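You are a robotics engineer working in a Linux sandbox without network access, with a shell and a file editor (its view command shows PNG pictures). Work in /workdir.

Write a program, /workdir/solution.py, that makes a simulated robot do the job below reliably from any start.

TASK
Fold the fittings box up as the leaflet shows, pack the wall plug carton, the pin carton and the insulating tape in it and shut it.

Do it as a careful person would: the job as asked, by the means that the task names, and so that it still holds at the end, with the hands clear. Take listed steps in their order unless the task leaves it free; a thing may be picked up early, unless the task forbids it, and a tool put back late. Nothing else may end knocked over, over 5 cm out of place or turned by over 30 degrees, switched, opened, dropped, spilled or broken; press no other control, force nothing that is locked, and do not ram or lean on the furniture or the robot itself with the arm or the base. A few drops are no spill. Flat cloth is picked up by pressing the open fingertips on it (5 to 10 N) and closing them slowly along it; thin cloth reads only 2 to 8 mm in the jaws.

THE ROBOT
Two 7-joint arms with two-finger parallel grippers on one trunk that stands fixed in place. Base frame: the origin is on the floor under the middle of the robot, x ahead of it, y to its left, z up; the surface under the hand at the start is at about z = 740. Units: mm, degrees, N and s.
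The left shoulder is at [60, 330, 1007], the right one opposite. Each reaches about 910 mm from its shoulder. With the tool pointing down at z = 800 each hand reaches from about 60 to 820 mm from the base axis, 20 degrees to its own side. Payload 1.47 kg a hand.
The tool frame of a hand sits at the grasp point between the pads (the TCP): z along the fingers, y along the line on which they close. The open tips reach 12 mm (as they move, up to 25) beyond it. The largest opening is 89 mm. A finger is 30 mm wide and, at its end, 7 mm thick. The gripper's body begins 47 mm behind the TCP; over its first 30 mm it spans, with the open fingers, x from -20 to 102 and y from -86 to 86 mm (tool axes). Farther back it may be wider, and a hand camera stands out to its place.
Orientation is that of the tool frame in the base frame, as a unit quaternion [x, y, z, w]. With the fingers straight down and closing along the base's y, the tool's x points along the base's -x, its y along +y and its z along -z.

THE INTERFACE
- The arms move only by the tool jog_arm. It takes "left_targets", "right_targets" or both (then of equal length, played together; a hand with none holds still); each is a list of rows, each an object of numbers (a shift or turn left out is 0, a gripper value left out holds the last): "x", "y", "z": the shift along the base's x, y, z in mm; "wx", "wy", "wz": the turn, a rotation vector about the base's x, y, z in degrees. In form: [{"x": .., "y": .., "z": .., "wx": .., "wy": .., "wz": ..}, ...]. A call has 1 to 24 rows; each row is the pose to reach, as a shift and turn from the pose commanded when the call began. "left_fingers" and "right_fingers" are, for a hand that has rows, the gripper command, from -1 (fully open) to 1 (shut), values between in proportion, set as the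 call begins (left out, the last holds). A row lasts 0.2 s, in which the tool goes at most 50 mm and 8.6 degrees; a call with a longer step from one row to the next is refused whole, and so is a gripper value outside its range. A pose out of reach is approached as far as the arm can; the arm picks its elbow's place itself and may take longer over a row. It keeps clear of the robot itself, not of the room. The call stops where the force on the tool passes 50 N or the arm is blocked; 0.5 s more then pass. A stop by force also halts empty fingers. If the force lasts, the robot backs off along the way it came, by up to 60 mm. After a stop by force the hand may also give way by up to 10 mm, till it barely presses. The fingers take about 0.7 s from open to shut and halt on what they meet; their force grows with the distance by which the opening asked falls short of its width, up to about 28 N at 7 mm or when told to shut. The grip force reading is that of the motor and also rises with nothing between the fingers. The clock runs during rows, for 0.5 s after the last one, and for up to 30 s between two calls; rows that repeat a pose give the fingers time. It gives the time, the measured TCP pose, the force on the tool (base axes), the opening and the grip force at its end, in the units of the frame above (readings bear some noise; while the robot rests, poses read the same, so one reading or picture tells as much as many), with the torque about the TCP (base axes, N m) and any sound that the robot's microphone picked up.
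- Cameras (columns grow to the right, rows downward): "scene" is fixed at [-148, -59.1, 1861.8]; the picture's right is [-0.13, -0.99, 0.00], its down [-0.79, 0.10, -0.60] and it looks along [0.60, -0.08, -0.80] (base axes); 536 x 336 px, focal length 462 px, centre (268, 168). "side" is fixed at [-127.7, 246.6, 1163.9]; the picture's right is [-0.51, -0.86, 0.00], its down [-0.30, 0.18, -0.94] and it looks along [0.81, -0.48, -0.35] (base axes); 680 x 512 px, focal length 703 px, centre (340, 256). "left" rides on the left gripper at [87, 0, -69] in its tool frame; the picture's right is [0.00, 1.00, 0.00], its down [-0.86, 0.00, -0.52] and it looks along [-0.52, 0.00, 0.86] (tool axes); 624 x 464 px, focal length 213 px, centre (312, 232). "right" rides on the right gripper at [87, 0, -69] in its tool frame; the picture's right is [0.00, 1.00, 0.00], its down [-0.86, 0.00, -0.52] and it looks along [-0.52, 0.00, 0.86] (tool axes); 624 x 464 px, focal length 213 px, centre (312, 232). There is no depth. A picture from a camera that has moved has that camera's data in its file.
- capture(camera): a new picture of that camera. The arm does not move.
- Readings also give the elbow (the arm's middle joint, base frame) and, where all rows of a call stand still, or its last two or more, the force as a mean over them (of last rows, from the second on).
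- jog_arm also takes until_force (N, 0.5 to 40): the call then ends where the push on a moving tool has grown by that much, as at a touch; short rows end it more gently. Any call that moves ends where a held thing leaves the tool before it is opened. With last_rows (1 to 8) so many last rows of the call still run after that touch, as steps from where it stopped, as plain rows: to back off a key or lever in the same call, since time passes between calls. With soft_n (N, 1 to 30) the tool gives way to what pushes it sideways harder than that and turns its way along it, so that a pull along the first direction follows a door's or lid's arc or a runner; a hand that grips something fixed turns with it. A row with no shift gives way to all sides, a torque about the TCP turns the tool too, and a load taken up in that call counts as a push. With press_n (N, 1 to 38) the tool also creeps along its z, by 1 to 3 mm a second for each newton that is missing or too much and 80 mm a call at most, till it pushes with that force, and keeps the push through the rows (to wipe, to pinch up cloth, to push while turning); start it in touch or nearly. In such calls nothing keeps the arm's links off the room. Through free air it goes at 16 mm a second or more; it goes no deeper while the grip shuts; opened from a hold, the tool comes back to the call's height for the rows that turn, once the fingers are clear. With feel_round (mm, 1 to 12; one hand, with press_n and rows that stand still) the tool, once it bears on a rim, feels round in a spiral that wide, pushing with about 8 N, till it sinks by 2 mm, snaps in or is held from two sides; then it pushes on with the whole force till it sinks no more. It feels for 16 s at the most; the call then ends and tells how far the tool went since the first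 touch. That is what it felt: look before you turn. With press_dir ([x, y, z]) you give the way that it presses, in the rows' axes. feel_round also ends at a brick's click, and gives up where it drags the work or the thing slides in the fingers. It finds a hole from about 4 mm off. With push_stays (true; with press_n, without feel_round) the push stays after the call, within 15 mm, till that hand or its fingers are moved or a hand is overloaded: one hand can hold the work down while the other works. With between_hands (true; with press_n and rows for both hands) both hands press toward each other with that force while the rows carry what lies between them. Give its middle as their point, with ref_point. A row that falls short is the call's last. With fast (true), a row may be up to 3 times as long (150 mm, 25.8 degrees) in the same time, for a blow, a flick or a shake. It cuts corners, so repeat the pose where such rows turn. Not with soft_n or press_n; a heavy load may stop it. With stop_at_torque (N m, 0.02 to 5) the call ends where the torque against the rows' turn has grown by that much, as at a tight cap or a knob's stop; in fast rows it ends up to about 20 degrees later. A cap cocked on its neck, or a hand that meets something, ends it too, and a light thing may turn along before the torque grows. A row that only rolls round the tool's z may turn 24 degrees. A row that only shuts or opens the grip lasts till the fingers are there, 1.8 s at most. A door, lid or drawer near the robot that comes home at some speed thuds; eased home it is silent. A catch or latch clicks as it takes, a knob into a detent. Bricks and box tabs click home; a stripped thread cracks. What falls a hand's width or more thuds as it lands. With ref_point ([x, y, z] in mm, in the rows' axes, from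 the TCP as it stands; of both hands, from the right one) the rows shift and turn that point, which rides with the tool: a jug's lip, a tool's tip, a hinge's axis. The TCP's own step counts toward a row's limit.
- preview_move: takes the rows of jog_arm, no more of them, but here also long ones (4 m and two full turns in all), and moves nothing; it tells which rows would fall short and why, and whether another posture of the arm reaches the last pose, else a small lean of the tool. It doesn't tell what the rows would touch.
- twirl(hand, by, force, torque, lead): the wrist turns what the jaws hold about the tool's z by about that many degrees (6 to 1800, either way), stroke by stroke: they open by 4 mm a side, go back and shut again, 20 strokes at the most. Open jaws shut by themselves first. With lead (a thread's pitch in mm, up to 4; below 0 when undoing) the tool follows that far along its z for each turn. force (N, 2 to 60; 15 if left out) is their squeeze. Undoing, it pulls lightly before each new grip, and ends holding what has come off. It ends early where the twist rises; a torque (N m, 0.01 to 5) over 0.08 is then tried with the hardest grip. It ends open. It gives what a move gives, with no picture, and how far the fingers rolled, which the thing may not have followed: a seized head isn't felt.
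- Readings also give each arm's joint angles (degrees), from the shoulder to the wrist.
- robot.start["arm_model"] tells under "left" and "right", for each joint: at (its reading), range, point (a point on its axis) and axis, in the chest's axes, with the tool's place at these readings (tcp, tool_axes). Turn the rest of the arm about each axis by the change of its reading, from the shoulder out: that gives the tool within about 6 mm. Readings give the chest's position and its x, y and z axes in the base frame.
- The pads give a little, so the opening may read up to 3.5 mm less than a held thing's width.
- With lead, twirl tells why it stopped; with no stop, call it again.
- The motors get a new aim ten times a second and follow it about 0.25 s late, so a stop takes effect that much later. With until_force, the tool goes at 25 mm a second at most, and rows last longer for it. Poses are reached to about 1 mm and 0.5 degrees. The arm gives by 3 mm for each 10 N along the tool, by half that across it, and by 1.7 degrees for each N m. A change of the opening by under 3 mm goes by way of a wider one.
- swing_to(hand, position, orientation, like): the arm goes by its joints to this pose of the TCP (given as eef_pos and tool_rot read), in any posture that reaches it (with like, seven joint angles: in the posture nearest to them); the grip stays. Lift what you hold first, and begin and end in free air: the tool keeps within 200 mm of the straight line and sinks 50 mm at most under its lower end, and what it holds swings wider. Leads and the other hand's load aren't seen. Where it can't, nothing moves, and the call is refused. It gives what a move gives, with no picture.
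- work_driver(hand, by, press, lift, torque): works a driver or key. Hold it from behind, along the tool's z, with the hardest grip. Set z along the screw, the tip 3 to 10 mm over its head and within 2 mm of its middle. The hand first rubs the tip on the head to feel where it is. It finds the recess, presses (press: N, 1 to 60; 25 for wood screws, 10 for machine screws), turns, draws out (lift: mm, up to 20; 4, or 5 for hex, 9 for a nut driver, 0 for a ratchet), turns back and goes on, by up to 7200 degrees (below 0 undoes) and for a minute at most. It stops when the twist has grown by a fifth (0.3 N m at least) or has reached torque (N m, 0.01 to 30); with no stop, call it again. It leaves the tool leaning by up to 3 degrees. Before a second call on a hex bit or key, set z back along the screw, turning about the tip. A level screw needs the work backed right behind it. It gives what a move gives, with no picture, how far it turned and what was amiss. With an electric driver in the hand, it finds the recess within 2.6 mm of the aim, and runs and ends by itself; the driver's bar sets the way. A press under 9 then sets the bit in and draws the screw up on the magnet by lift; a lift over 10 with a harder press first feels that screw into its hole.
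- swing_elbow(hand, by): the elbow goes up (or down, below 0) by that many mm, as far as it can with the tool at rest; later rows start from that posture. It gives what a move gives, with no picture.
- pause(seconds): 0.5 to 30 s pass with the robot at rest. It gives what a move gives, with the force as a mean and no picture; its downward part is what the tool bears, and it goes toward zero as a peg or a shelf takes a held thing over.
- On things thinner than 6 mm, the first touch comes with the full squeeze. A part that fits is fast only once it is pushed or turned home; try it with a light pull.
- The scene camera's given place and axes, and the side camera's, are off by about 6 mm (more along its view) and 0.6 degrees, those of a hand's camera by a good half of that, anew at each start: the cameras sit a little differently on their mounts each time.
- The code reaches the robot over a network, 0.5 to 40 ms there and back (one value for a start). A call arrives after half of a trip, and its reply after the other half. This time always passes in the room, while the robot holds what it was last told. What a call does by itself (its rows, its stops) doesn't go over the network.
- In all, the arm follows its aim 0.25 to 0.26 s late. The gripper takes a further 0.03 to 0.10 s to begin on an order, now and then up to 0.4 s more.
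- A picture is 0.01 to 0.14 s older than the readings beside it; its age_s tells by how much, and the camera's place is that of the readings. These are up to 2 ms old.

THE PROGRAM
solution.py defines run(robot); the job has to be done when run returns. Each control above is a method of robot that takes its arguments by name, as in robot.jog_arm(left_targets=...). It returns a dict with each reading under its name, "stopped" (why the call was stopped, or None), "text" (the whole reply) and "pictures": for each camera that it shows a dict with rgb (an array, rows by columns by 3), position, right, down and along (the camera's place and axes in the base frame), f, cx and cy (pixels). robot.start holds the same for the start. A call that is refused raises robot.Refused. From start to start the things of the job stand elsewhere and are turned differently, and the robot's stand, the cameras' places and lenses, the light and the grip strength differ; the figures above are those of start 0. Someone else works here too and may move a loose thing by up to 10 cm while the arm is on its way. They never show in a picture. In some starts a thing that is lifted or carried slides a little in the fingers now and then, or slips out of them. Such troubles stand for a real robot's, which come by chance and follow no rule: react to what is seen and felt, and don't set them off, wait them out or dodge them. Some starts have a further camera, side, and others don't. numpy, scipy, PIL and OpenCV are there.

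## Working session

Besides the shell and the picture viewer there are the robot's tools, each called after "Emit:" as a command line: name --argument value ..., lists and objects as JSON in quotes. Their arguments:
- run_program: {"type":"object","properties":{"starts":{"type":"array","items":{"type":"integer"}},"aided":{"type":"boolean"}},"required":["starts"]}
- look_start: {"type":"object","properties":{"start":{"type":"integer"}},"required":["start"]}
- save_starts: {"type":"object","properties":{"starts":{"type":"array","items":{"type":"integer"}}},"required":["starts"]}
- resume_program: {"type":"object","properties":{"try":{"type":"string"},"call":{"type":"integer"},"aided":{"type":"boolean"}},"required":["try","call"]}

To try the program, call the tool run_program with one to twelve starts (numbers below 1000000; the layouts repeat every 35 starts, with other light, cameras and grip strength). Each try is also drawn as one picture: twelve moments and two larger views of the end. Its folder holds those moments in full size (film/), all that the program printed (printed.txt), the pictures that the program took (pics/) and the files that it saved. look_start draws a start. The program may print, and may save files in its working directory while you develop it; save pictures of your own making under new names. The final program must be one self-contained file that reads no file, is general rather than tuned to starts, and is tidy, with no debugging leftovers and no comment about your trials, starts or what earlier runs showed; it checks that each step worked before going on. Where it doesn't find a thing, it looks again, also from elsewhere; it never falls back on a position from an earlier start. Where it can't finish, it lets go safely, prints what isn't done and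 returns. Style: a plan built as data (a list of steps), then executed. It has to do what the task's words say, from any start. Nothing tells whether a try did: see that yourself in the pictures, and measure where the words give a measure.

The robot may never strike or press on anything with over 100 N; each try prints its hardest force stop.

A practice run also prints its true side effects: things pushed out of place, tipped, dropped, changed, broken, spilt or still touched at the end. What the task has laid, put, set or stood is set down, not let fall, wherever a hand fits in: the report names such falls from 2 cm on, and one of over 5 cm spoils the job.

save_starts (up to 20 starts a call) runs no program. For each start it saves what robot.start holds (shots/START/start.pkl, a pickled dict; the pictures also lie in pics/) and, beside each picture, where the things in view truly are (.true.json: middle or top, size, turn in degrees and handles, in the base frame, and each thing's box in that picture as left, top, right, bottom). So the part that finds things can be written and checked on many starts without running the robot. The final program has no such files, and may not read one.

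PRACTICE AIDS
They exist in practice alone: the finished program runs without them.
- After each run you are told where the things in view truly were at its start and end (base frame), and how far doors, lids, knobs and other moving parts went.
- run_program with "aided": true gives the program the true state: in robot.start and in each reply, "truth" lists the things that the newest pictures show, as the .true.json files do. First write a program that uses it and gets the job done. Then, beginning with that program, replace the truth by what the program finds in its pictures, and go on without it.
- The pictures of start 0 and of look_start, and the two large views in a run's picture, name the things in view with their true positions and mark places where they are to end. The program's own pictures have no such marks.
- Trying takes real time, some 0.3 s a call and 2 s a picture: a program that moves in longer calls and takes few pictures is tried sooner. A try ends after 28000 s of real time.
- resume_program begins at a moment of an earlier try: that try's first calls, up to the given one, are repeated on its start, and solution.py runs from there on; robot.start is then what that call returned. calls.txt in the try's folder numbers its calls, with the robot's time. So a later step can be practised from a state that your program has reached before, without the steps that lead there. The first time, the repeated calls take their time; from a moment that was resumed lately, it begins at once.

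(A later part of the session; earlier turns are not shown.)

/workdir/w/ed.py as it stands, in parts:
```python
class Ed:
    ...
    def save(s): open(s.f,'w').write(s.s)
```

```bash
cd /workdir; sed -n 480,962p w/p4.py | head -c 29500
```

```text
            seen = self.eyes.thing(self.views_from([hand], 0), thing, TOP, self.on_table) or known
            turn = 0 if thing.round else wrapped(2 * (seen.yaw - known.yaw)) / 2
            self.things[carry.name] = seen = flat(*seen.p[:2], known.yaw + turn, TOP)
            if gap(seen, known)[0] > 25 or abs(turn) > 25:
                rig.go(hand, above)
                return False
            rig.go(hand, seen * carry.grasp + 35 * Z)
            if not rig.move({hand: seen * carry.grasp}, step=8, until_force=8):
                rig.grip(hand, 0)
            if not self.has(carry):
                return False
            shift = self.eyes.view(hand).shift_of(thing, seen, carry.lengthways(seen))
            if abs(shift) < 8 or not again:
                return True
            known = seen + shift * carry.lengthways(seen)
            rig.let_go(hand, wide)
            rig.go(hand, rig.aimed[hand] + 35 * Z)

    def bring(self, carry, route):
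        """Carries a thing through some poses of its own. Says whether it is still held."""
        way = carry.way(route)
        stopped = self.rig.move({carry.hand: [raised(self.rig.aimed[carry.hand], way[0].p[2])] + way}, step=30)
        if not self.has(carry):
            return False
        if stopped:
            raise Failed(stopped)
        return True

    def set_down(self, carry, place, play):
        """Lowers a thing till it touches, and lets go if that is at its place. Says whether it was."""
        rig, hand, goal = self.rig, carry.hand, place * carry.grasp
        above = rig.aimed[hand]
        rig.move({hand: goal + -8 * Z}, step=8, until_force=3)
        there = rig.at(hand).p[2] < goal.p[2] + 13
        if there:
            rig.let_go(hand, min(rig.width(hand) + play, WIDE))
            self.things[carry.name] = place
        rig.go(hand, raised(above, goal.p[2] + 50), step=25)
        return there

    def park(self, carry, route):
        """Moves a thing along a route on the table; if its end is taken, it goes back and all things are looked for anew."""
        if not self.take(carry, route):
            return
        home = self.things[carry.name]
        for way in (route, route[-2::-1] + [home + 35 * Z, home]):
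            if not self.bring(carry, way[:-1]):
                return
            if self.set_down(carry, way[-1], 20):
                break
        else:
            raise Failed(f'the {carry.name} cannot be set down')
        self.rig.go(carry.hand, carry.approach(way[-1])[0])
        if way is not route:
            for name in list(self.things):
                self.find(name)

    def make_room(self, for_folding):
        """Puts aside what lies on the blank or in its way to the edge; later, what is in the way of the folding."""
        goal = self.edge * flat(0, OVERHANG, 0)
        busy = card_balls([self.box.pose, goal], {})
        later = np.vstack([lowest(card_balls([goal, self.earing, self.folding, self.closing], {'back': 70}), TOP)]
                          + [np.c_[place(HANDS_SWEEP[:, :3]), HANDS_SWEEP[:, 3]] for place in {self.earing, self.folding}])
        if for_folding:
            busy = np.vstack([busy, later])
        for _ in range(9):
            names = [name for name, place in self.things.items() if room_between(busy, THINGS[name].solid(place)) < 10]
            if not names:
                return
            for name in sorted(names, key=lambda name: -self.table.inv()(self.things[name].p)[1]):
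                choice = self.parking(name, busy, lambda place: 40 * (room_between(later, THINGS[name].solid(place)) < 12), 450)
                if choice:
                    self.park(*choice)
                    break
            else:
                raise Failed(f'there is no room to put the {name} aside')
        raise Failed('things stay in the way')

    # ---- folding the tray

    def overhangs(self):
        """Whether the blank lies so that a finger can go under its floor, clear of the table's edge."""
        off = self.edge.inv() * self.box.pose
        return abs(off.p[0]) < 35 and abs(off.yaw) < 10 and -33 < off([(25, -33, 0), (55, -33, 0)])[:, 1].max() < -8

    def slide_to_edge(self):
        """Presses on the blank and slides it till its front hangs over the table's edge. The card lags behind the fingers."""
        rig, goal = self.rig, self.edge * flat(0, OVERHANG - 5, 0)
        hand = self.nearer(self.box.pose.p)
        within_reach = rig.arm[hand].within_reach

        def way(grip):
            return [within_reach(pose) for pose in (self.on_box(grip) + 230 * Z, self.on_box(grip), goal * grip)]

        self.rest(OTHER[hand])
        grips = [tip((0, 70, 0), lean(0, 0, bearing), WIDE) for bearing in (-90, 0, 90, 180)]
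        grip = min(grips, key=lambda grip: rig.ease(hand, way(grip)))
        rig.enter(hand, way(grip))
        rig.grip(hand, WIDE)
        self.see([hand], others=0.5)
        for gain in (1.1, 1.25, 1.25, 1.25, 1.5, 1.5, 1.5, 1.5, 1.5):
            if self.overhangs():
                return
            start = self.box.pose
            end = mix(start, goal, gain + 4 / max(*gap(start, goal), 4))
            press = start.inv() * within_reach(start * grip)
            rig.go(hand, start * press + 14 * Z)
            if not rig.move({hand: [start * press + -3 * Z] * 2}, step=7):
                rig.move({hand: end * press + -3 * Z}, step=25)
            rig.go(hand, [rig.aimed[hand] + 33 * Z, within_reach(goal * grip + 230 * Z)])
            self.see([hand], others=0.5)
        raise Failed('the blank does not slide')

    def holds_card(self, hand, thickness=2):
        return 0.45 * thickness < self.rig.width(hand) < thickness + 3.5

    def pinch(self, hand, thickness=2):
        for _ in range(2):
            self.rig.grip(hand, 0)
            if self.holds_card(hand, thickness):
                return
        raise Failed(f'the {hand} hand missed the card')

    def pinch_floor(self):
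        way = floor_way(self.box.pose)
        self.rig.go('right', way[2], step=15)
        self.rig.go('right', way[2] + 4 * Z, 12)
        self.rig.go('right', way[3], step=15)
        self.pinch('right')

    def grip_floor(self):
        """The right hand pinches the floor and the front wall together, while the left one watches."""
        rig = self.rig
        for _ in range(3):
            self.rest('right')
            rig.enter('left', [self.lookout('left', self.box.pose(-80, 40, 0), distance=350, tilt=30)])
            rig.grip('left', 0)
            rig.enter('right', self.edge_way(self.box.pose, self.edge))
            rig.grip('right', 26)
            self.see(['left'], others=0.5)
            if self.overhangs():
                rig.go('right', floor_way(self.box.pose)[1])
                self.pinch_floor()
                return
            self.slide_to_edge()
        raise Failed('the blank does not stay at the edge')

    def fold_back_wall(self):
        """Bends the back wall far past upright against the table's edge, so that it stays up."""
        rig, place = self.rig, self.edge * flat(0, OVERHANG, 0)
        there, push, back = edge_ways(self.edge)
        for again in (True, False):
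            try:
                rig.go('right', there, step=25)
                for pose in push:
                    rig.go('right', pose, step=8)
                    if np.linalg.norm(rig.force('right')) > 10:
                        break
                rig.wait(5)
            finally:
                rig.move({'right': push[0]}, step=10)
                rig.go('right', back, step=15)
            rig.grip('right', 12)
            rig.go('right', place * under_card(FLOOR_GRIP) + 4 * Z, step=15)
            rig.go('right', [place * under_card(grip) for grip in (FLOOR_GRIP, FRONT_GRIP)], 26, step=15)
            self.box = self.eyes.fullest(self.eyes.view('left'), Box(place), [{'back': angle} for angle in range(4, 101, 8)])[1]
            if self.see(['left'], back=10)['back'] > 64:
                return
            if again:
                self.pinch_floor()
        raise Failed('the back wall does not stay up')

    def raise_front_wall(self):
        """The right hand takes the front wall alone, turns it upright and keeps hold of it."""
        way = front_way(self.box.pose, self.earing)
        self.rig.go('right', way[0], step=15)
        self.pinch('right')
        self.rig.enter('left', self.ears_way(self.earing, 'left', 130))
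        self.rig.go('right', way[1:])
        self.box.folds.update(front=88, back=71)
        self.settle(self.earing)
        if not self.holds_card('right'):
            raise Failed('the front wall slipped out')

    @staticmethod
    def ears_way(place, hand, height=0):
        way = [SIDE_VIEW + vec(-height / 2, 0, height)] + EARS_WAY[::3] + (NUDGE[:4] if hand == 'left' else [])
        return [place * pose for pose in for_side(way, hand)]

    def fold_ears(self, hand):
        """Folds both ears of a side in. On the left the back wall is then nudged forward."""
        rig, ears = self.rig, {f'{hand} back ear': ear_ways(True), f'{hand} front ear': ear_ways(False)}
        if hand == 'right':
            rig.enter(hand, self.ears_way(self.box.pose, hand, 40))
        rig.go(hand, self.on_box(SIDE_VIEW, hand), 0)
        self.see(back=8)
        for _ in range(3):
            for name, (there, out) in ears.items():
                rig.go(hand, self.on_box(there, hand), step=20)
                rig.wait(4)
                rig.go(hand, self.on_box(out, hand), step=20)
                self.box.folds[name] = 94
            if hand == 'left':
                rig.go(hand, self.on_box(NUDGE), step=25)
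                self.box.folds['back'] = 77
            rig.go(hand, self.on_box(SIDE_VIEW, hand))
            self.see(back=8)
            ears = {name: way for name, way in ears.items() if not self.eyes.folded(self.views[HANDS.index(hand):][:1], self.box, name)}
            if not ears:
                return
        raise Failed(f'the {hand} ears do not stay in')

    def hold_ears(self):
        """The left hand pinches the tips of both left ears, which holds the front and the back wall upright."""
        rig = self.rig
        if gap(self.earing, self.folding)[1] > 1:
            self.shift_box(self.folding)
            self.see(back=8)
        rig.enter('left', self.on_box(PINCH_WAY), [self.on_box(way, 'right') for way in (EARS_WAY[::3], ROLL_WAY + [WALL_GRIP + 45 * Z])])
        rig.go('left', self.on_box(EARS_GRIP + 50 * Z), 24)
        rig.go('left', self.on_box(EARS_GRIP), step=20)
        self.pinch('left')
        rig.go('left', self.on_box([ears_pitched(angle) for angle in (0, 10, 20, 30, 38)]), turn=4)
        rig.let_go('right', 25)
        rig.go('right', rig.aimed['right'] + 110 * Z)
        rig.go('left', rig.aimed['left'] + 3 * Z)
        rig.go('right', rig.aimed['right'] + self.box.pose.R @ vec(80, -60, 40))
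        self.box.folds.update({'back': 88, 'left back ear': 90, 'left front ear': 90})
        if not self.holds_card('left'):
            raise Failed('the ears slipped out')

    def roll_wall(self, hand):
        """Lifts a side flap, rolls it over the ears and presses the ridge till its tabs click home."""
        rig, holder = self.rig, OTHER[hand]

        def go(*way, width=None, **options):
            rig.go(hand, self.on_box(way, hand), width, **options)

        rig.enter(hand, self.on_box(ROLL_WAY + [WALL_GRIP] * (hand == 'right'), hand))
        rig.grip(hand, 0)
        self.see()
        held, clicks = rig.aimed[holder], rig.clicks
        tilt = about(vec(-81 * SIDE[hand], 0, 0), Y, -9 * SIDE[hand])
        rig.both({holder: self.box.pose * tilt * self.box.pose.inv() * held, hand: self.on_box(under_flap(-215, 12, 52), hand)}, turn=4)
        go(under_flap(-176, 12, 52), step=20)
        rig.both({holder: held, hand: self.on_box(under_flap(-168, 28, 52), hand)}, turn=4)
        go(under_flap(-150, 50, 50), under_flap(-128, 66, 45), step=15)
        for across in (-78, -80, -76):
            go(under_flap(-122, 66, 45, 40), width=40)
            go(under_flap(-90, 66, 45, 40), step=15)
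            go(outside_wall(-84.5, 33, 45, 40), step=15)
            go(outside_wall(-83, 30, 30, 40), outside_wall(-83, 28, 15, 40), outside_wall(-83, 28, 0, 40), step=10, turn=5)
            go(outside_wall(-83, 28, 0, 25), width=25)
            go(outside_wall(-83, 28, 0, 25), outside_wall(-83, 14, 0, 25), step=8)      # this stroke draws the ridge flat
            go(outside_wall(-82.5, 12, 0, 20), width=20)
            rig.grip(hand, 20)
            go(outside_wall(-82, 12, 0, 7), width=0)
            rig.grip(hand, 0)
            rig.grip(hand, 20)
            go(outside_wall(-88, 70, 0, 20))
            go(outside_wall(across, 62, 0, 0), width=0)
            go(outside_wall(across, 46, 0, 0), step=5)
            go(outside_wall(across, 66, 0, 0))
            if rig.clicks > clicks:
                self.box.folds.update({f'{hand} {name}': 90 for name in ('outer', 'ridge', 'inner')})
                return
            go(outside_wall(-85, 100, 10, 0), under_flap(-170, 110, 45), under_flap(-170, 66, 45))
        raise Failed(f'the {hand} wall does not lock')

    def grip_wall(self):
        self.rig.go('right', self.on_box(WALL_GRIP + 45 * Z, 'right'), 24)
        self.rig.go('right', self.on_box(WALL_GRIP, 'right'), step=20)
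        self.pinch('right', 6.5)

    def hold_wall(self):
        """The right hand takes the box over by its finished wall."""
        self.grip_wall()
        self.rig.let_go('left', 24)
        self.rig.go('left', [self.rig.aimed['left'] + self.box.pose.R @ shift for shift in (vec(0, 0, 110), vec(-80, -30, 140))])
        self.box.folds.update(front=86, back=86)

    def leave(self, hand):
        """Takes a hand up and off to its own side of the box."""
        local = self.box.pose.inv() * self.rig.aimed[hand]
        height = max(local.p[2], 110)
        self.rig.go(hand, self.on_box([raised(local, height), Pose((230 * SIDE[hand], min(local.p[1], -10), max(height, 190)), local.R)]))

    def shift_box(self, place):
        """The left hand makes way, and the right one slides the box that it holds to a place."""
        self.leave('left')
        self.rig.go('right', [pose * self.box.pose.inv() * self.rig.aimed['right'] for pose in along([self.box.pose, place])], step=20)
        self.settle(place)

    def release_wall(self):
        self.rig.let_go('right', 18)
        self.leave('right')
        self.see()

    def set_tray(self):
        """Slides the tray, held by its right wall, to where it is packed and shut. A wide turn needs a new grip."""
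        if gap(self.box.pose, self.closing)[1] > 20:
            self.leave('left')
            self.release_wall()
            self.rig.enter('right', self.on_box([WALL_GRIP + 130 * Z, WALL_GRIP], 'right') + [self.closing * sided(WALL_GRIP, 'right')])
            self.grip_wall()
        self.shift_box(self.closing)
        self.release_wall()

    # ---- packing and shutting

    def put_in(self, carry, side):
        """Looks where the tray stands, sets a held thing down in it and checks that it lies there."""
        hand = carry.hand
        for _ in range(3):
            self.see([hand])
            place = self.rig.aimed[hand] * carry.grasp.inv()
            shift = np.clip(self.views[0].shift_of(THINGS[carry.name], place, carry.lengthways(place)), -15, 15)
            if abs(shift) > 5:
                carry.grasp += -shift * carry.lengthways(Pose())
            route = carry.route_into(self.box.pose, side)
            if not self.bring(carry, route[:-1]):
                return
            if self.set_down(carry, route[-1], 8):
                self.rig.go(hand, self.on_box(Pose((0, -15, 190), lean(0, 0, -90))), 60)
                self.see([hand])
                self.leave(hand)
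                if not self.eyes.thing(self.views, THINGS[carry.name], route[-1].p[2], self.in_box):
                    self.look_for(carry.name)
                return
            if not self.bring(carry, route[1::-1]):
                return
        raise Failed(f'the {carry.name} does not go into the tray')

    def pack(self, name):
        """Sets a thing down in the tray, after fetching it nearer if it cannot well be taken from above."""
        for _ in range(8):
            start, tray = self.things[name], self.box.pose
            if self.in_box(start.p):
                del self.things[name]
                return
            self.rest(*HANDS)
            cost, choice = self.packing(name, start, tray, 300)
            nearer = self.parking(name, vec(*start.p, 0)[None], lambda place: 0, cost - 20) if cost > REFETCH else None
            if nearer:
                self.park(*nearer)
            elif choice:
                carry, side = choice[:2]
                route = carry.route_to(tray, start, *choice[1:]) + carry.route_into(tray, side)
                if self.take(carry, route) and self.bring(carry, carry.route_to(tray, self.things[name], *choice[1:])):
                    self.put_in(carry, side)
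            else:
                raise Failed(f'the {name} is out of reach')
        raise Failed(f'the {name} could not be packed')

    def fold_wing(self, hand):
        """One hand pinches the upright lid while the other pushes a wing round, far past square."""
        rig, holder, name = self.rig, OTHER[hand], f'{hand} wing'
        rig.enter(holder, self.on_box([LID_GRIP + 110 * Z, LID_GRIP], holder) + (self.on_box(TUCK_WAY[::3]) if holder == 'right' else []))
        rig.grip(holder, 60)
        rig.enter(hand, self.on_box(WING_OUT[-1:] + WING_IN[::2], hand))
        rig.grip(hand, 0)
        self.see()
        rig.go(holder, self.on_box(LID_GRIP + 90 * Z, holder))
        rig.go(holder, self.on_box(LID_GRIP, holder), step=25)
        self.pinch(holder)
        for _ in range(3):
            rig.go(hand, self.on_box(WING_IN, hand), step=20)
            rig.wait(4)
            rig.go(hand, self.on_box(WING_OUT, hand), step=20)
            self.box.folds[name] = 96
            self.see()
            if self.eyes.folded(self.views, self.box, name):
                break
        else:
            raise Failed(f'the {name} does not stay in')
        if holder == 'left':
            rig.let_go(holder, 30)
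            rig.go(holder, [rig.aimed[holder] + self.box.pose.R @ shift for shift in (vec(0, 0, 100), vec(-200, -30, 100))])
            rig.go(hand, rig.aimed[hand] + 40 * Z)

    def fold_tuck(self):
        """The left fingers go behind the box as a stop; the right ones bend the tuck over."""
        rig = self.rig
        rig.enter('left', self.on_box(BACKSTOP), [self.on_box(lid_way(0)[::5] + PUSH_LID[-1:])])
        rig.go('left', self.on_box(BACKSTOP[:-1]), 0)
        rig.go('left', self.on_box(BACKSTOP[-1]), step=10)
        rig.let_go('right', 16)
        rig.go('right', self.on_box(TUCK_WAY[0]))
        self.pinch('right')
        rig.go('right', self.on_box(TUCK_WAY[1:]))
        rig.wait(4)
        rig.go('right', self.on_box([tuck_bent(85), tuck_bent(62)]))
        rig.let_go('right', 20)
        off = rig.aimed['right'] * Pose((0, 0, -55))
        rig.go('right', [off, off + self.box.pose.R @ vec(0, -25, 60)])
        self.box.folds['tuck'] = 61

    def shut_lid(self):
        """One fingertip draws the lid down with the tuck curled in; the other pushes it home.
        If the tuck lands on something, a tap on the box's back slides that from under it."""
        rig, way = self.rig, lid_way(0)
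        above = way[0] + 40 * Z
        rig.enter('right', self.on_box([above] + way[::5] + PUSH_LID[-1:]))
        rig.grip('right', 36)
        for _ in range(4):
            rig.go('right', self.on_box([raised(way[0], 190), way[0]]))
            rig.go('right', self.on_box(way[1:]), step=10)
            rig.go('right', self.on_box(PUSH_LID), step=10, turn=4)
            rig.wait(4)
            blocked = rig.force('right')[2] > 10
            rig.go('right', rig.aimed['right'] + 80 * Z, step=15)
            rig.go('right', self.on_box(above))
            if blocked and self.on_table(self.box.pose(0, -45, 0)):
                rig.go('left', self.on_box(TAP), step=50)
            self.box.folds.update(back=91, lid=90, tuck=85)
            self.see(['right'])
            ajar, box = self.eyes.fullest(self.views[0], self.box, [{'lid': angle, 'tuck': 62} for angle in range(0, 71, 5)])
            if ajar > 1.15 * self.views[0].support(self.box.pose, self.box.rims()):
                self.box = box
                way = lid_way(self.see(['right'], lid=8, tuck=12)['lid'])
            elif blocked:
                way = [PUSH_LID[0] + height * Z for height in (50, 20)]
            else:
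                return
        raise Failed('the lid does not stay shut')

    def clear_hands(self):
        self.rig.go('left', self.on_box(BACKSTOP[-2::-1]), step=25)
        self.rest(*HANDS)

    def give_up(self):
        """Sets down what the hands hold, opens them a little and draws them back."""
        rig = self.rig
        for hand in HANDS:
            rig.aimed[hand] = rig.at(hand)
            holding = rig.last[hand + '_gripper_force'] > 5
            if holding and rig.width(hand) > 25:
                rig.move({hand: Pose((*rig.aimed[hand].p[:2], TOP + 25), rig.aimed[hand].R)}, step=8, until_force=3)
            if holding:
                rig.let_go(hand, min(rig.width(hand) + 16, WIDE))
            if rig.aimed[hand].p[2] < TOP + 230:
                back = rig.aimed[hand] * Pose((0, 0, -90))
                rig.move({hand: [back, raised(back, TOP + 250)]}, step=20)


PLAN = [
    ('find the box and the things', Job.survey),
    ('choose where to work', Job.choose_places),
    ("clear the blank's way", Job.make_room, False),
    ('slide the blank to the edge', Job.slide_to_edge),
    ('make room for folding', Job.make_room, True),
    ('grip the blank', Job.grip_floor),
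    ('fold the back wall up', Job.fold_back_wall),
    ('fold the front wall up', Job.raise_front_wall),
    ('fold the left ears in', Job.fold_ears, 'left'),
    ('hold the walls by the left ears', Job.hold_ears),
    ('fold the right ears in', Job.fold_ears, 'right'),
    ('roll the right wall', Job.roll_wall, 'right'),
    ('hold the right wall', Job.hold_wall),
    ('roll the left wall', Job.roll_wall, 'left'),
    ('set the tray down', Job.set_tray),
    ('pack the wall plug carton', Job.pack, 'wall plug carton'),
    ('pack the pin carton', Job.pack, 'pin carton'),
    ('pack the insulating tape', Job.pack, 'insulating tape'),
    ('fold the right wing in', Job.fold_wing, 'right'),
    ('fold the left wing in', Job.fold_wing, 'left'),
    ('fold the tuck', Job.fold_tuck),
    ('shut the lid', Job.shut_lid),
    ('take the hands away', Job.clear_hands),
]


def run(robot):
    job = Job(robot)
    for done, (title, step, *arguments) in enumerate(PLAN):
        try:
            step(job, *arguments)
        except (Failed, robot.Refused) as trouble:
            print(f'Could not {title}: {trouble}.')
            print('Not done:', '; '.join(entry[0] for entry in PLAN[done:]))
            job.give_up()
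            return
    print('The box is folded, packed and shut.')
```

```bash
cd /workdir; cat w/mk.sh; cat w/dev*.py 2>/dev/null | head -120; ls w; sed -n 240,275p runs/078_start2103/calls.txt | cut -c1-260; ls runs/078_start2103/pics | tail -20; ls runs/078_start2103/film
```

```text
#!/bin/bash
# mk.sh final | mk.sh [LAST [RUN FIRST]]
cd /workdir
cat w/p1.py w/p2.py w/p3.py w/p4.py > solution.py
if [ "$1" != final ]; then
L=${1:-$(python3 -c "import solution;print(len(solution.PLAN)-1)")}
if [ -n "$2" ]; then R=$(basename $(ls -d runs/$2* | head -1))
 echo "RESUME, FIRST, LAST, GIVE_UP = '$R', $3, $L, False" >> solution.py; python3 -c "import pickle;print('$R','call',pickle.load(open('runs/$R/state_$3.pkl','rb'))['rig']['n'] if $3 else 0)"
else echo "RESUME, FIRST, LAST, GIVE_UP = None, 0, $L, False" >> solution.py; fi
cat w/dev2.py >> solution.py; fi
python3 -m py_compile solution.py

import pickle, os, time
np.set_printoptions(precision=1, suppress=True, linewidth=200)
class DevRig(Rig):
    n = 0; T = None
    def __init__(self, robot):
        super().__init__(robot); self.T = {}; self.note(robot.start)
    def note(self, rep):
        for t in rep.get('truth') or []: self.T[t['name'].replace('fittings box ', '')] = dict(t, t=self.last['time'])
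    def call(self, control, **a):
        self.n += 1
        try: rep = super().call(control, **a)
        except self.robot.Refused as e: print('  REFUSED', control, str(e)[:200]); raise
        self.note(rep)
        if rep.get('stopped') and 'as much as was asked' not in rep['stopped']: print('  stopped:', rep['stopped'][:130])
        for l in rep.get('text', '').split('\n'):
            if not l.startswith(('time', 'left', 'right', 'chest', 'stopped', 'picture', 'hardest', 'stops so', 'taken')) and l.strip(): print('  TXT', l[:200])
        if control == 'swing_to' and np.abs(np.array(a['like']) - self.last[a['hand'] + '_joint angles']).max() > 8: print('  swing wanted', np.round(a['like']), 'got', self.J(a['hand']))
        return rep
    def best_posture(self, hand, way):
        q, c = super().best_posture(hand, way)
        if c[0] > 25: print('  posture', hand, np.round(np.degrees(q[0])), 'cost', round(c[0]))
        return q, c
    def box(self):
        t = self.T['fittings box']; return flat(*t['centre'][:2], t['yaw'], 740)
    def J(self, h): return np.round(self.last[h + '_joint angles']).astype(int)
    def log(self, tag='', B=None):
        if 'fittings box' not in self.T: return print(tag)
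        sh = lambda n: ''.join(w[0] for w in n.replace('wing', 'G').split()).upper()
        t = self.T['fittings box']
        where = (np.round(B.inv()(t['centre'])).astype(int), round(t['yaw'] - B.yaw)) if B else (t['centre'], t['yaw'])
        print(f"{tag} [{self.n}]", ' '.join(f"{sh(n)}={t['now']:.0f}" + ('' if t['t'] == self.last['time'] else '?') for n, t in sorted(self.T.items()) if abs(t.get('now', 0)) > 2.5 and not (self.n > 130 and ('ear' in n or n.count(' ') > 1 and 'wing' not in n))), '|', *where, t['tilt'], 'F', *(np.round(self.force(h)).astype(int) for h in HANDS), 'w', self.width('left'), self.width('right'))


# ================================================================ dev harness (never in the final program)
import pickle, time, traceback
np.set_printoptions(precision=1, suppress=True, linewidth=200)
LOG = open('log.txt', 'w')
def say(*a): print(*a, file=LOG, flush=True)
class DevRig(Rig):
    n = 0
    def __init__(self, robot):
        super().__init__(robot); self.T = {}; self.note(robot.start)
    def note(self, rep):
        for t in rep.get('truth') or []: self.T[t['name'].replace('fittings box ', '')] = dict(t, t=self.last['time'])
    def call(self, control, **a):
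        self.n += 1
        try: rep = super().call(control, **a)
        except self.robot.Refused as e: say('   REFUSED', control, str(e)[:200]); raise
        self.note(rep)
        if rep.get('stopped') and 'as much as was asked' not in rep['stopped']: say(f'   [{self.n}] stopped:', rep['stopped'][:90], self.width('left'), self.width('right'))
        for l in rep.get('text', '').split('\n'):
            if l.startswith('heard'): say(f'   [{self.n}]', l[:80])
        if control != 'capture':
            print(self.n, control, f"{self.last['time']:.0f}", self.state(), *(f"{h[0]}: {self.at(h).p.round()} F{self.force(h).round()} w{self.width(h)} {self.J(h)}" for h in HANDS), file=FULL, flush=True)
            for h in HANDS:
                if np.linalg.norm(self.force(h)) > 22: say(f'   [{self.n}] force', h, self.force(h))
        if control == 'swing_to' and np.abs(np.array(a['like']) - self.last[a['hand'] + '_joint angles']).max() > 12: say('   swing wanted', np.round(a['like']), 'got', self.J(a['hand']))
        return rep
    def ranked_postures(self, hand, way, pa):
        q, c = super().ranked_postures(hand, way, pa)
        if c[0] > 70: say('   posture', hand, np.round(np.degrees(q[0])), 'cost', round(c[0]))
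        return q, c
    def J(self, h): return np.round(self.last[h + '_joint angles']).astype(int)
    def true_box(self):
        t = self.T.get('fittings box'); return t and flat(*t['centre'][:2], t['yaw'], TOP)
    def state(self):
        sh = lambda n: ''.join(w[0] for w in n.replace('wing', 'G').split()).upper()
        done = self.clicks > 1
        s = ' '.join(f"{sh(n)}={t['now']:.0f}" + ('' if t['t'] == self.last['time'] else '?') for n, t in sorted(self.T.items()) if abs(t.get('now', 0)) > 2.5 and not (done and ('ear' in n or n.count(' ') > 1 and 'wing' not in n)))
        t = self.T.get('fittings box')
        if t and JOB and JOB[0].box: s += f" | {np.round(JOB[0].box.pose.inv()(t['centre'])).astype(int)} {wrapped(t['yaw'] - JOB[0].box.pose.yaw):.0f} tilt {t['tilt']}"
        return s
FULL = open('full.txt', 'w'); JOB = []
class DevEyes(Eyes):
    def fit(self, views, box, spread, **k):
        r = super().fit(views, box, spread, **k); self.found = r[1]; return r
    def view(self, hand, picture=None):
        picture = picture or self.rig.picture(hand)
        pickle.dump(dict(hand=hand, pic={k: v for k, v in picture.items() if k != 'rgb'}, bulk=self.rig.bulk(), offsets=self.offsets, tints=self.tints, T=self.rig.T, now=self.rig.last['time'],
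                         box=JOB[0].box and (JOB[0].box.pose.p, JOB[0].box.pose.R, JOB[0].box.folds)), open(f'view_{self.rig.n:03d}_{hand}.pkl', 'wb'))
        return super().view(hand, picture)
    def folded(self, views, box, name):
        a = super().folded(views, box, name); sc = [sum(v.rim_seen(Box(box.pose, box.folds | {name: x}), name) for v in views) for x in range(0, 111, 5)]
        say('   folded', name, a, round(max(sc[17:]), 1), round(max(sc[:15]), 1), 5 * int(np.argmax(sc))); return a
    def fullest(self, view, box, guesses):
        a = super().fullest(view, box, guesses)
        if box.folds['lid']: say('   fullest', round(a[0]), a[1].folds['lid'])
        return a
class DevView(View):
    def shift_of(self, thing, place, way):
        s = super().shift_of(thing, place, way); name = [k for k in THINGS if THINGS[k] is thing][0]; t = JOB[0].rig.T.get(name)
        if t: d = t['centre'] - place(0, 0, thing.size[2] / 2); say(f"   shift [{JOB[0].rig.n}] {name[:4]} seen {s:.0f} true {d @ way:.0f} dz {d[2]:.0f} tilt {t['tilt']}")
        return s
Rig, Eyes0, Eyes, View = DevRig, Eyes, DevEyes, DevView
class DevJob(Job):
    def see(self, *a, **k):
        before = self.box.pose; folds = super().see(*a, **k)
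        say(f'   see [{self.rig.n}] found {self.eyes.found:.2f} moved {(before.inv() * self.box.pose).p[:2]} {wrapped(self.box.pose.yaw - before.yaw):.1f} fw {folds["front"]:.0f} bw {folds["back"]:.0f} lid {folds["lid"]:.0f} :', self.rig.state())
        return folds
    def err(self, name):
        t = self.rig.T.get(name); p = self.things.get(name)
        return f"{name[:4]} {(p.p - t['centre'])[:2]} {0 if THINGS[name].round else wrapped(2 * (p.yaw - t['yaw'])) / 2:.0f} z{t['centre'][2] - TOP:.0f} t{t['tilt']}" if t and p else ''
    def survey(self):
        super().survey(); say('   offsets', *[o.round(2).tolist() for o in self.eyes.offsets.values()], 'table', self.table.p[:2], round(self.table.yaw, 2), 'leaflet', self.table.inv()(self.rig.solids['leaflet'][0].p)[:2], *map(self.err, THINGS))
    def choose_places(self):
        super().choose_places(); say('   W', self.folding.p[:2], round(self.folding.yaw), 'C', self.closing.p[:2], round(self.closing.yaw), 'edge', self.table.inv()(self.edge.p)[0].round())
    def look_for(self, name):
        r = super().look_for(name); say(f'   look_for [{self.rig.n}]', name, bool(r), self.err(name)); return r
    def take(self, c, route):
        a = self.table.inv()(self.things[c.name].p)[:2].round(); r = super().take(c, route)
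        say(f'   take [{self.rig.n}]', c.hand, 'tilt', round(math.degrees(math.acos(-c.grasp.R[2, 2]))), round(c.grasp.yaw), a, r, self.rig.width(c.hand), self.err(c.name)); return r
    def set_down(self, c, place, play):
        r = super().set_down(c, place, play)
        say(f'   set_down [{self.rig.n}]', self.table.inv()(place.p)[:2].round(), r, self.err(c.name)); return r
def plain(v):
    if isinstance(v, Pose): return ('#pose', v.p, v.R)
    if isinstance(v, Box): return ('#box', plain(v.pose), v.folds)
    if isinstance(v, dict): return {k: plain(x) for k, x in v.items()}
    if isinstance(v, (tuple, list)): return type(v)(map(plain, v))
a.png
an.py
b.png
base.py
cache
cache_old
core.py
dev.py
dev2.py
devrun.py
e1.py
e2.py
e3.py
e4.py
e5.py
e6.py
e7.py
e8.py
e9.py
ed.py
final_063.py
final_078.py
flt.sh
frames.pkl
g1.py
kin.py
lay.py
lib0.py
m1.py
m10.py
m2.py
m3.py
m4.py
m5.py
m6.py
m7.py
m8.py
m9.py
mall.sh
mk.sh
mock.py
model.py
mont.py
o1
o1.py
o1.txt
o2
o2.py
o2.txt
o3.py
o4.py
o5.py
off.py
p1.py
p2.py
p2_058.py
p2_064.py
p3.py
p3_050.py
p3_058.py
p3_073.py
p4.py
p4_043.py
p4_049.py
p4_050.py
p4_058.py
p4_064.py
p4_073.py
p4_077.py
probe.py
probe_head.py
st.py
steps.py
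steps_034.py
steps_041.py
t1.py
t10.py
t11.py
t12.py
t13.py
t14.py
t15.py
t16.py
t2.py
t20.py
t3.py
t30.py
t31.py
t32.py
t33.py
t4.py
t5.py
t6.py
t7.py
t8.py
t9.py
v0.py
v1.py
v2.py
v3.py
v4.py
v5.py
v6.py
v7.py
vw.py
240 419.3 s pause
241 419.4 s capture
242 421.6 s jog_arm
243 424.6 s jog_arm
244 425.6 s pause
245 426.5 s jog_arm
246 427.6 s jog_arm
247 428.8 s jog_arm
248 429.8 s pause
249 429.8 s capture
250 432.6 s jog_arm
251 439.8 s swing_to
252 440.5 s jog_arm
253 443.6 s swing_to
254 444.7 s jog_arm
255 445.7 s pause
256 445.8 s capture
257 445.8 s capture
258 446.9 s jog_arm
259 448.2 s jog_arm
260 449.5 s jog_arm
261 450.3 s jog_arm
262 451.4 s jog_arm
263 453.2 s jog_arm
264 454.1 s jog_arm
246_right.json
246_right.png
250_right.json
250_right.png
253_right.json
253_right.png
262_right.json
262_right.png
268_left.json
268_left.png
272_left.json
272_left.png
276_left.json
276_left.png
284_left.json
284_left.png
292_left.json
292_left.png
293_right.json
293_right.png
00_0s.png
01_21s.png
02_71s.png
03_95s.png
04_115s.png
05_150s.png
06_182s.png
07_232s.png
08_271s.png
09_318s.png
10_395s.png
11_454s.png
```

```bash
cd /workdir; python3 -c "
from PIL import Image
import glob
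fs=['284_left.png','292_left.png','293_right.png']
ims=[Image.open('runs/078_start2103/pics/'+f).convert('RGB') for f in fs]
W=sum(i.width for i in ims);H=ims[0].height
o=Image.new('RGB',(W,H));x=0
for i in ims:o.paste(i,(x,0));x+=i.width
o.save('a.png')
"
```

```text
(no output)
```

View /workdir/a.png

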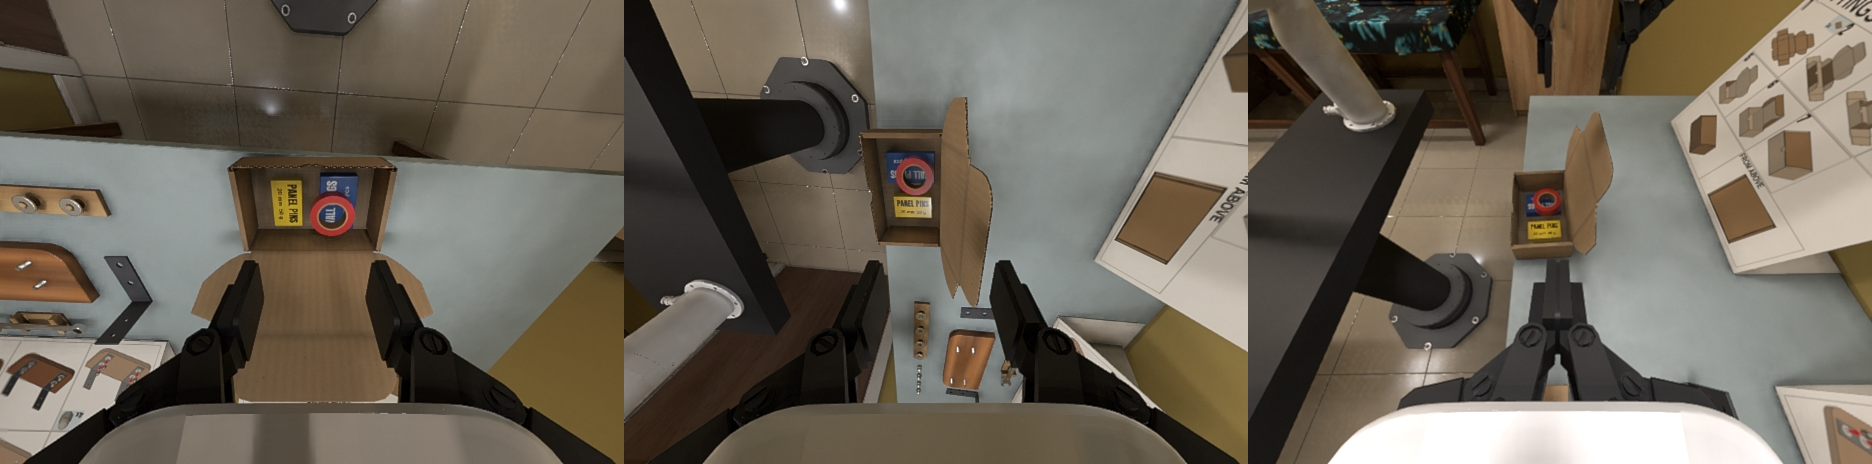

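```bash
cd /workdir; w/mk.sh; tail -n +75 w/dev2.py | cut -c1-240; cat w/an.py
```

```text
        super().choose_places(); say('   W', self.folding.p[:2], round(self.folding.yaw), 'C', self.closing.p[:2], round(self.closing.yaw), 'edge', self.table.inv()(self.edge.p)[0].round())
    def look_for(self, name):
        r = super().look_for(name); say(f'   look_for [{self.rig.n}]', name, bool(r), self.err(name)); return r
    def take(self, c, route):
        a = self.table.inv()(self.things[c.name].p)[:2].round(); r = super().take(c, route)
        say(f'   take [{self.rig.n}]', c.hand, 'tilt', round(math.degrees(math.acos(-c.grasp.R[2, 2]))), round(c.grasp.yaw), a, r, self.rig.width(c.hand), self.err(c.name)); return r
    def set_down(self, c, place, play):
        r = super().set_down(c, place, play)
        say(f'   set_down [{self.rig.n}]', self.table.inv()(place.p)[:2].round(), r, self.err(c.name)); return r
def plain(v):
    if isinstance(v, Pose): return ('#pose', v.p, v.R)
    if isinstance(v, Box): return ('#box', plain(v.pose), v.folds)
    if isinstance(v, dict): return {k: plain(x) for k, x in v.items()}
    if isinstance(v, (tuple, list)): return type(v)(map(plain, v))
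    return v
def rich(v):
    if isinstance(v, tuple) and v and isinstance(v[0], str): return Pose(*v[1:]) if v[0] == '#pose' else Box(rich(v[1]), v[2])
    if isinstance(v, dict): return {k: rich(x) for k, x in v.items()}
    if isinstance(v, (tuple, list)): return type(v)(map(rich, v))
    return v
def run(robot):
    if RESUME:
        st = rich(pickle.load(open(f'/workdir/runs/{RESUME}/state_{FIRST}.pkl', 'rb')))
        class Again:
            Refused = robot.Refused
            start = {**st['rig']['last'], 'arm_model': st['model'], **robot.start}
            def __getattr__(s, k): return getattr(robot, k)
        job = DevJob(Again()); vars(job).update(st['job']); vars(job.rig).update(st['rig']); vars(job.eyes).update(st['eyes'])
    else: job = DevJob(robot)
    JOB.append(job); g = job.rig; t0 = time.time()
    for i, (title, step, *a) in list(enumerate(PLAN))[FIRST:LAST + 1] + [(LAST + 1, (None, None))]:
        pickle.dump(plain(dict(model=g.robot.start['arm_model'], job={k: v for k, v in vars(job).items() if k not in ('rig', 'eyes', 'views')}, eyes=dict(tints=job.eyes.tints, offsets=job.eyes.offsets),
                               rig={**{k: v for k, v in vars(g).items() if k not in ('robot', 'arm')}, 'last': {k: v for k, v in g.last.items() if k != 'pictures'}})), open(f'state_{i}.pkl', 'wb'))
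        if not title: break
        say(f'== {i} {title} [{g.n}] t={g.last["time"]:.0f} real={time.time() - t0:.0f}', g.state())
        try: getattr(job, step.__name__)(*a)
        except (Failed, robot.Refused) as e:
            say('FAILED', e, g.J('left'), g.J('right'), g.state()); print(f'FAILED {i} {title} [{g.n}]: {e}')
            if GIVE_UP: job.give_up()
            return
        except Exception: say(traceback.format_exc()); print('CRASH', i, traceback.format_exc()[-300:]); return
    say('END', g.state(), f'real={time.time() - t0:.0f}'); print('END', g.state())
# anomalies in run logs: an.py RUN
import sys,glob,re
for d in sorted(sum((glob.glob(f'/workdir/runs/{r}*') for r in sys.argv[1:]),[])):
    step=''; out=[]
    for l in open(d+'/log.txt'):
        l=re.sub(r'\s+',' ',l.strip())
        if l.startswith('=='): step=l.split()[1]; continue
        m=re.match(r'see \[(\d+)\] found (\S+) moved \[ ?(\S+) (\S+?) ?\] (\S+)(.*)',l)
        if m:
            n,f,x,y,a,rest=m.groups(); e=re.search(r'\| \[ ?(\S+) (\S+) \S+\] (\S+)',rest); err=e and (max(abs(float(e[1])),abs(float(e[2])))>4 or abs(float(e[3]))>2)
            if float(f)<.55 or err or step not in('3','10') and (max(abs(float(x)),abs(float(y)))>7.5 or abs(float(a))>3): out.append(f'<{step}> see[{n}] f{f} mv {x},{y},{a}'+(f' ERR {e[1]},{e[2]},{e[3]}' if err else ''))
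            if step=='6':
                b=re.search(r'bw (\d+)',rest)
                if not 69<int(b[1])<80: out.append(f'<6> bw {b[1]}')
        elif l.startswith('folded'):
            w=l.split()
            if 'False' in l or float(w[-3])-float(w[-2])<1.5: out.append(f'<{step}> '+l)
        elif l.startswith(('take','set_down')):
            e=re.search(r'(True|False).*\[ ?(\S+) (\S+?) ?\] (\S+) z(\d+) t(\d+)',l)
            if 'False' in l or e and (max(abs(float(e[2])),abs(float(e[3])))>4.5 or abs(float(e[4]))>5 or int(e[6])>3): out.append(f'<{step}> '+l)
        elif l.startswith('fullest'): out.append(l.split()[1])
        elif l.startswith('shift'):
            w=l.split()
            if max(abs(float(w[4])),abs(float(w[6])),abs(float(w[8])))>3 or int(w[10])>4: out.append(f'<{step}> '+l)
        elif 'left the tool' in l:
            if step!='3': out.append(f'<{step}> '+l[:7]+'left-tool '+' '.join(l.split()[-2:]))
        elif l.startswith('posture'):
            if int(l.split()[-1])>140: out.append(f'<{step}> P'+l.split()[1][0]+l.split()[-1])
        elif l.startswith(('offsets','W ','END')) or 'heard: click' in l: pass
        else: out.append(f'<{step}> '+l[:150])
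    print(d.split('/')[-1]+':',' | '.join(out))
```

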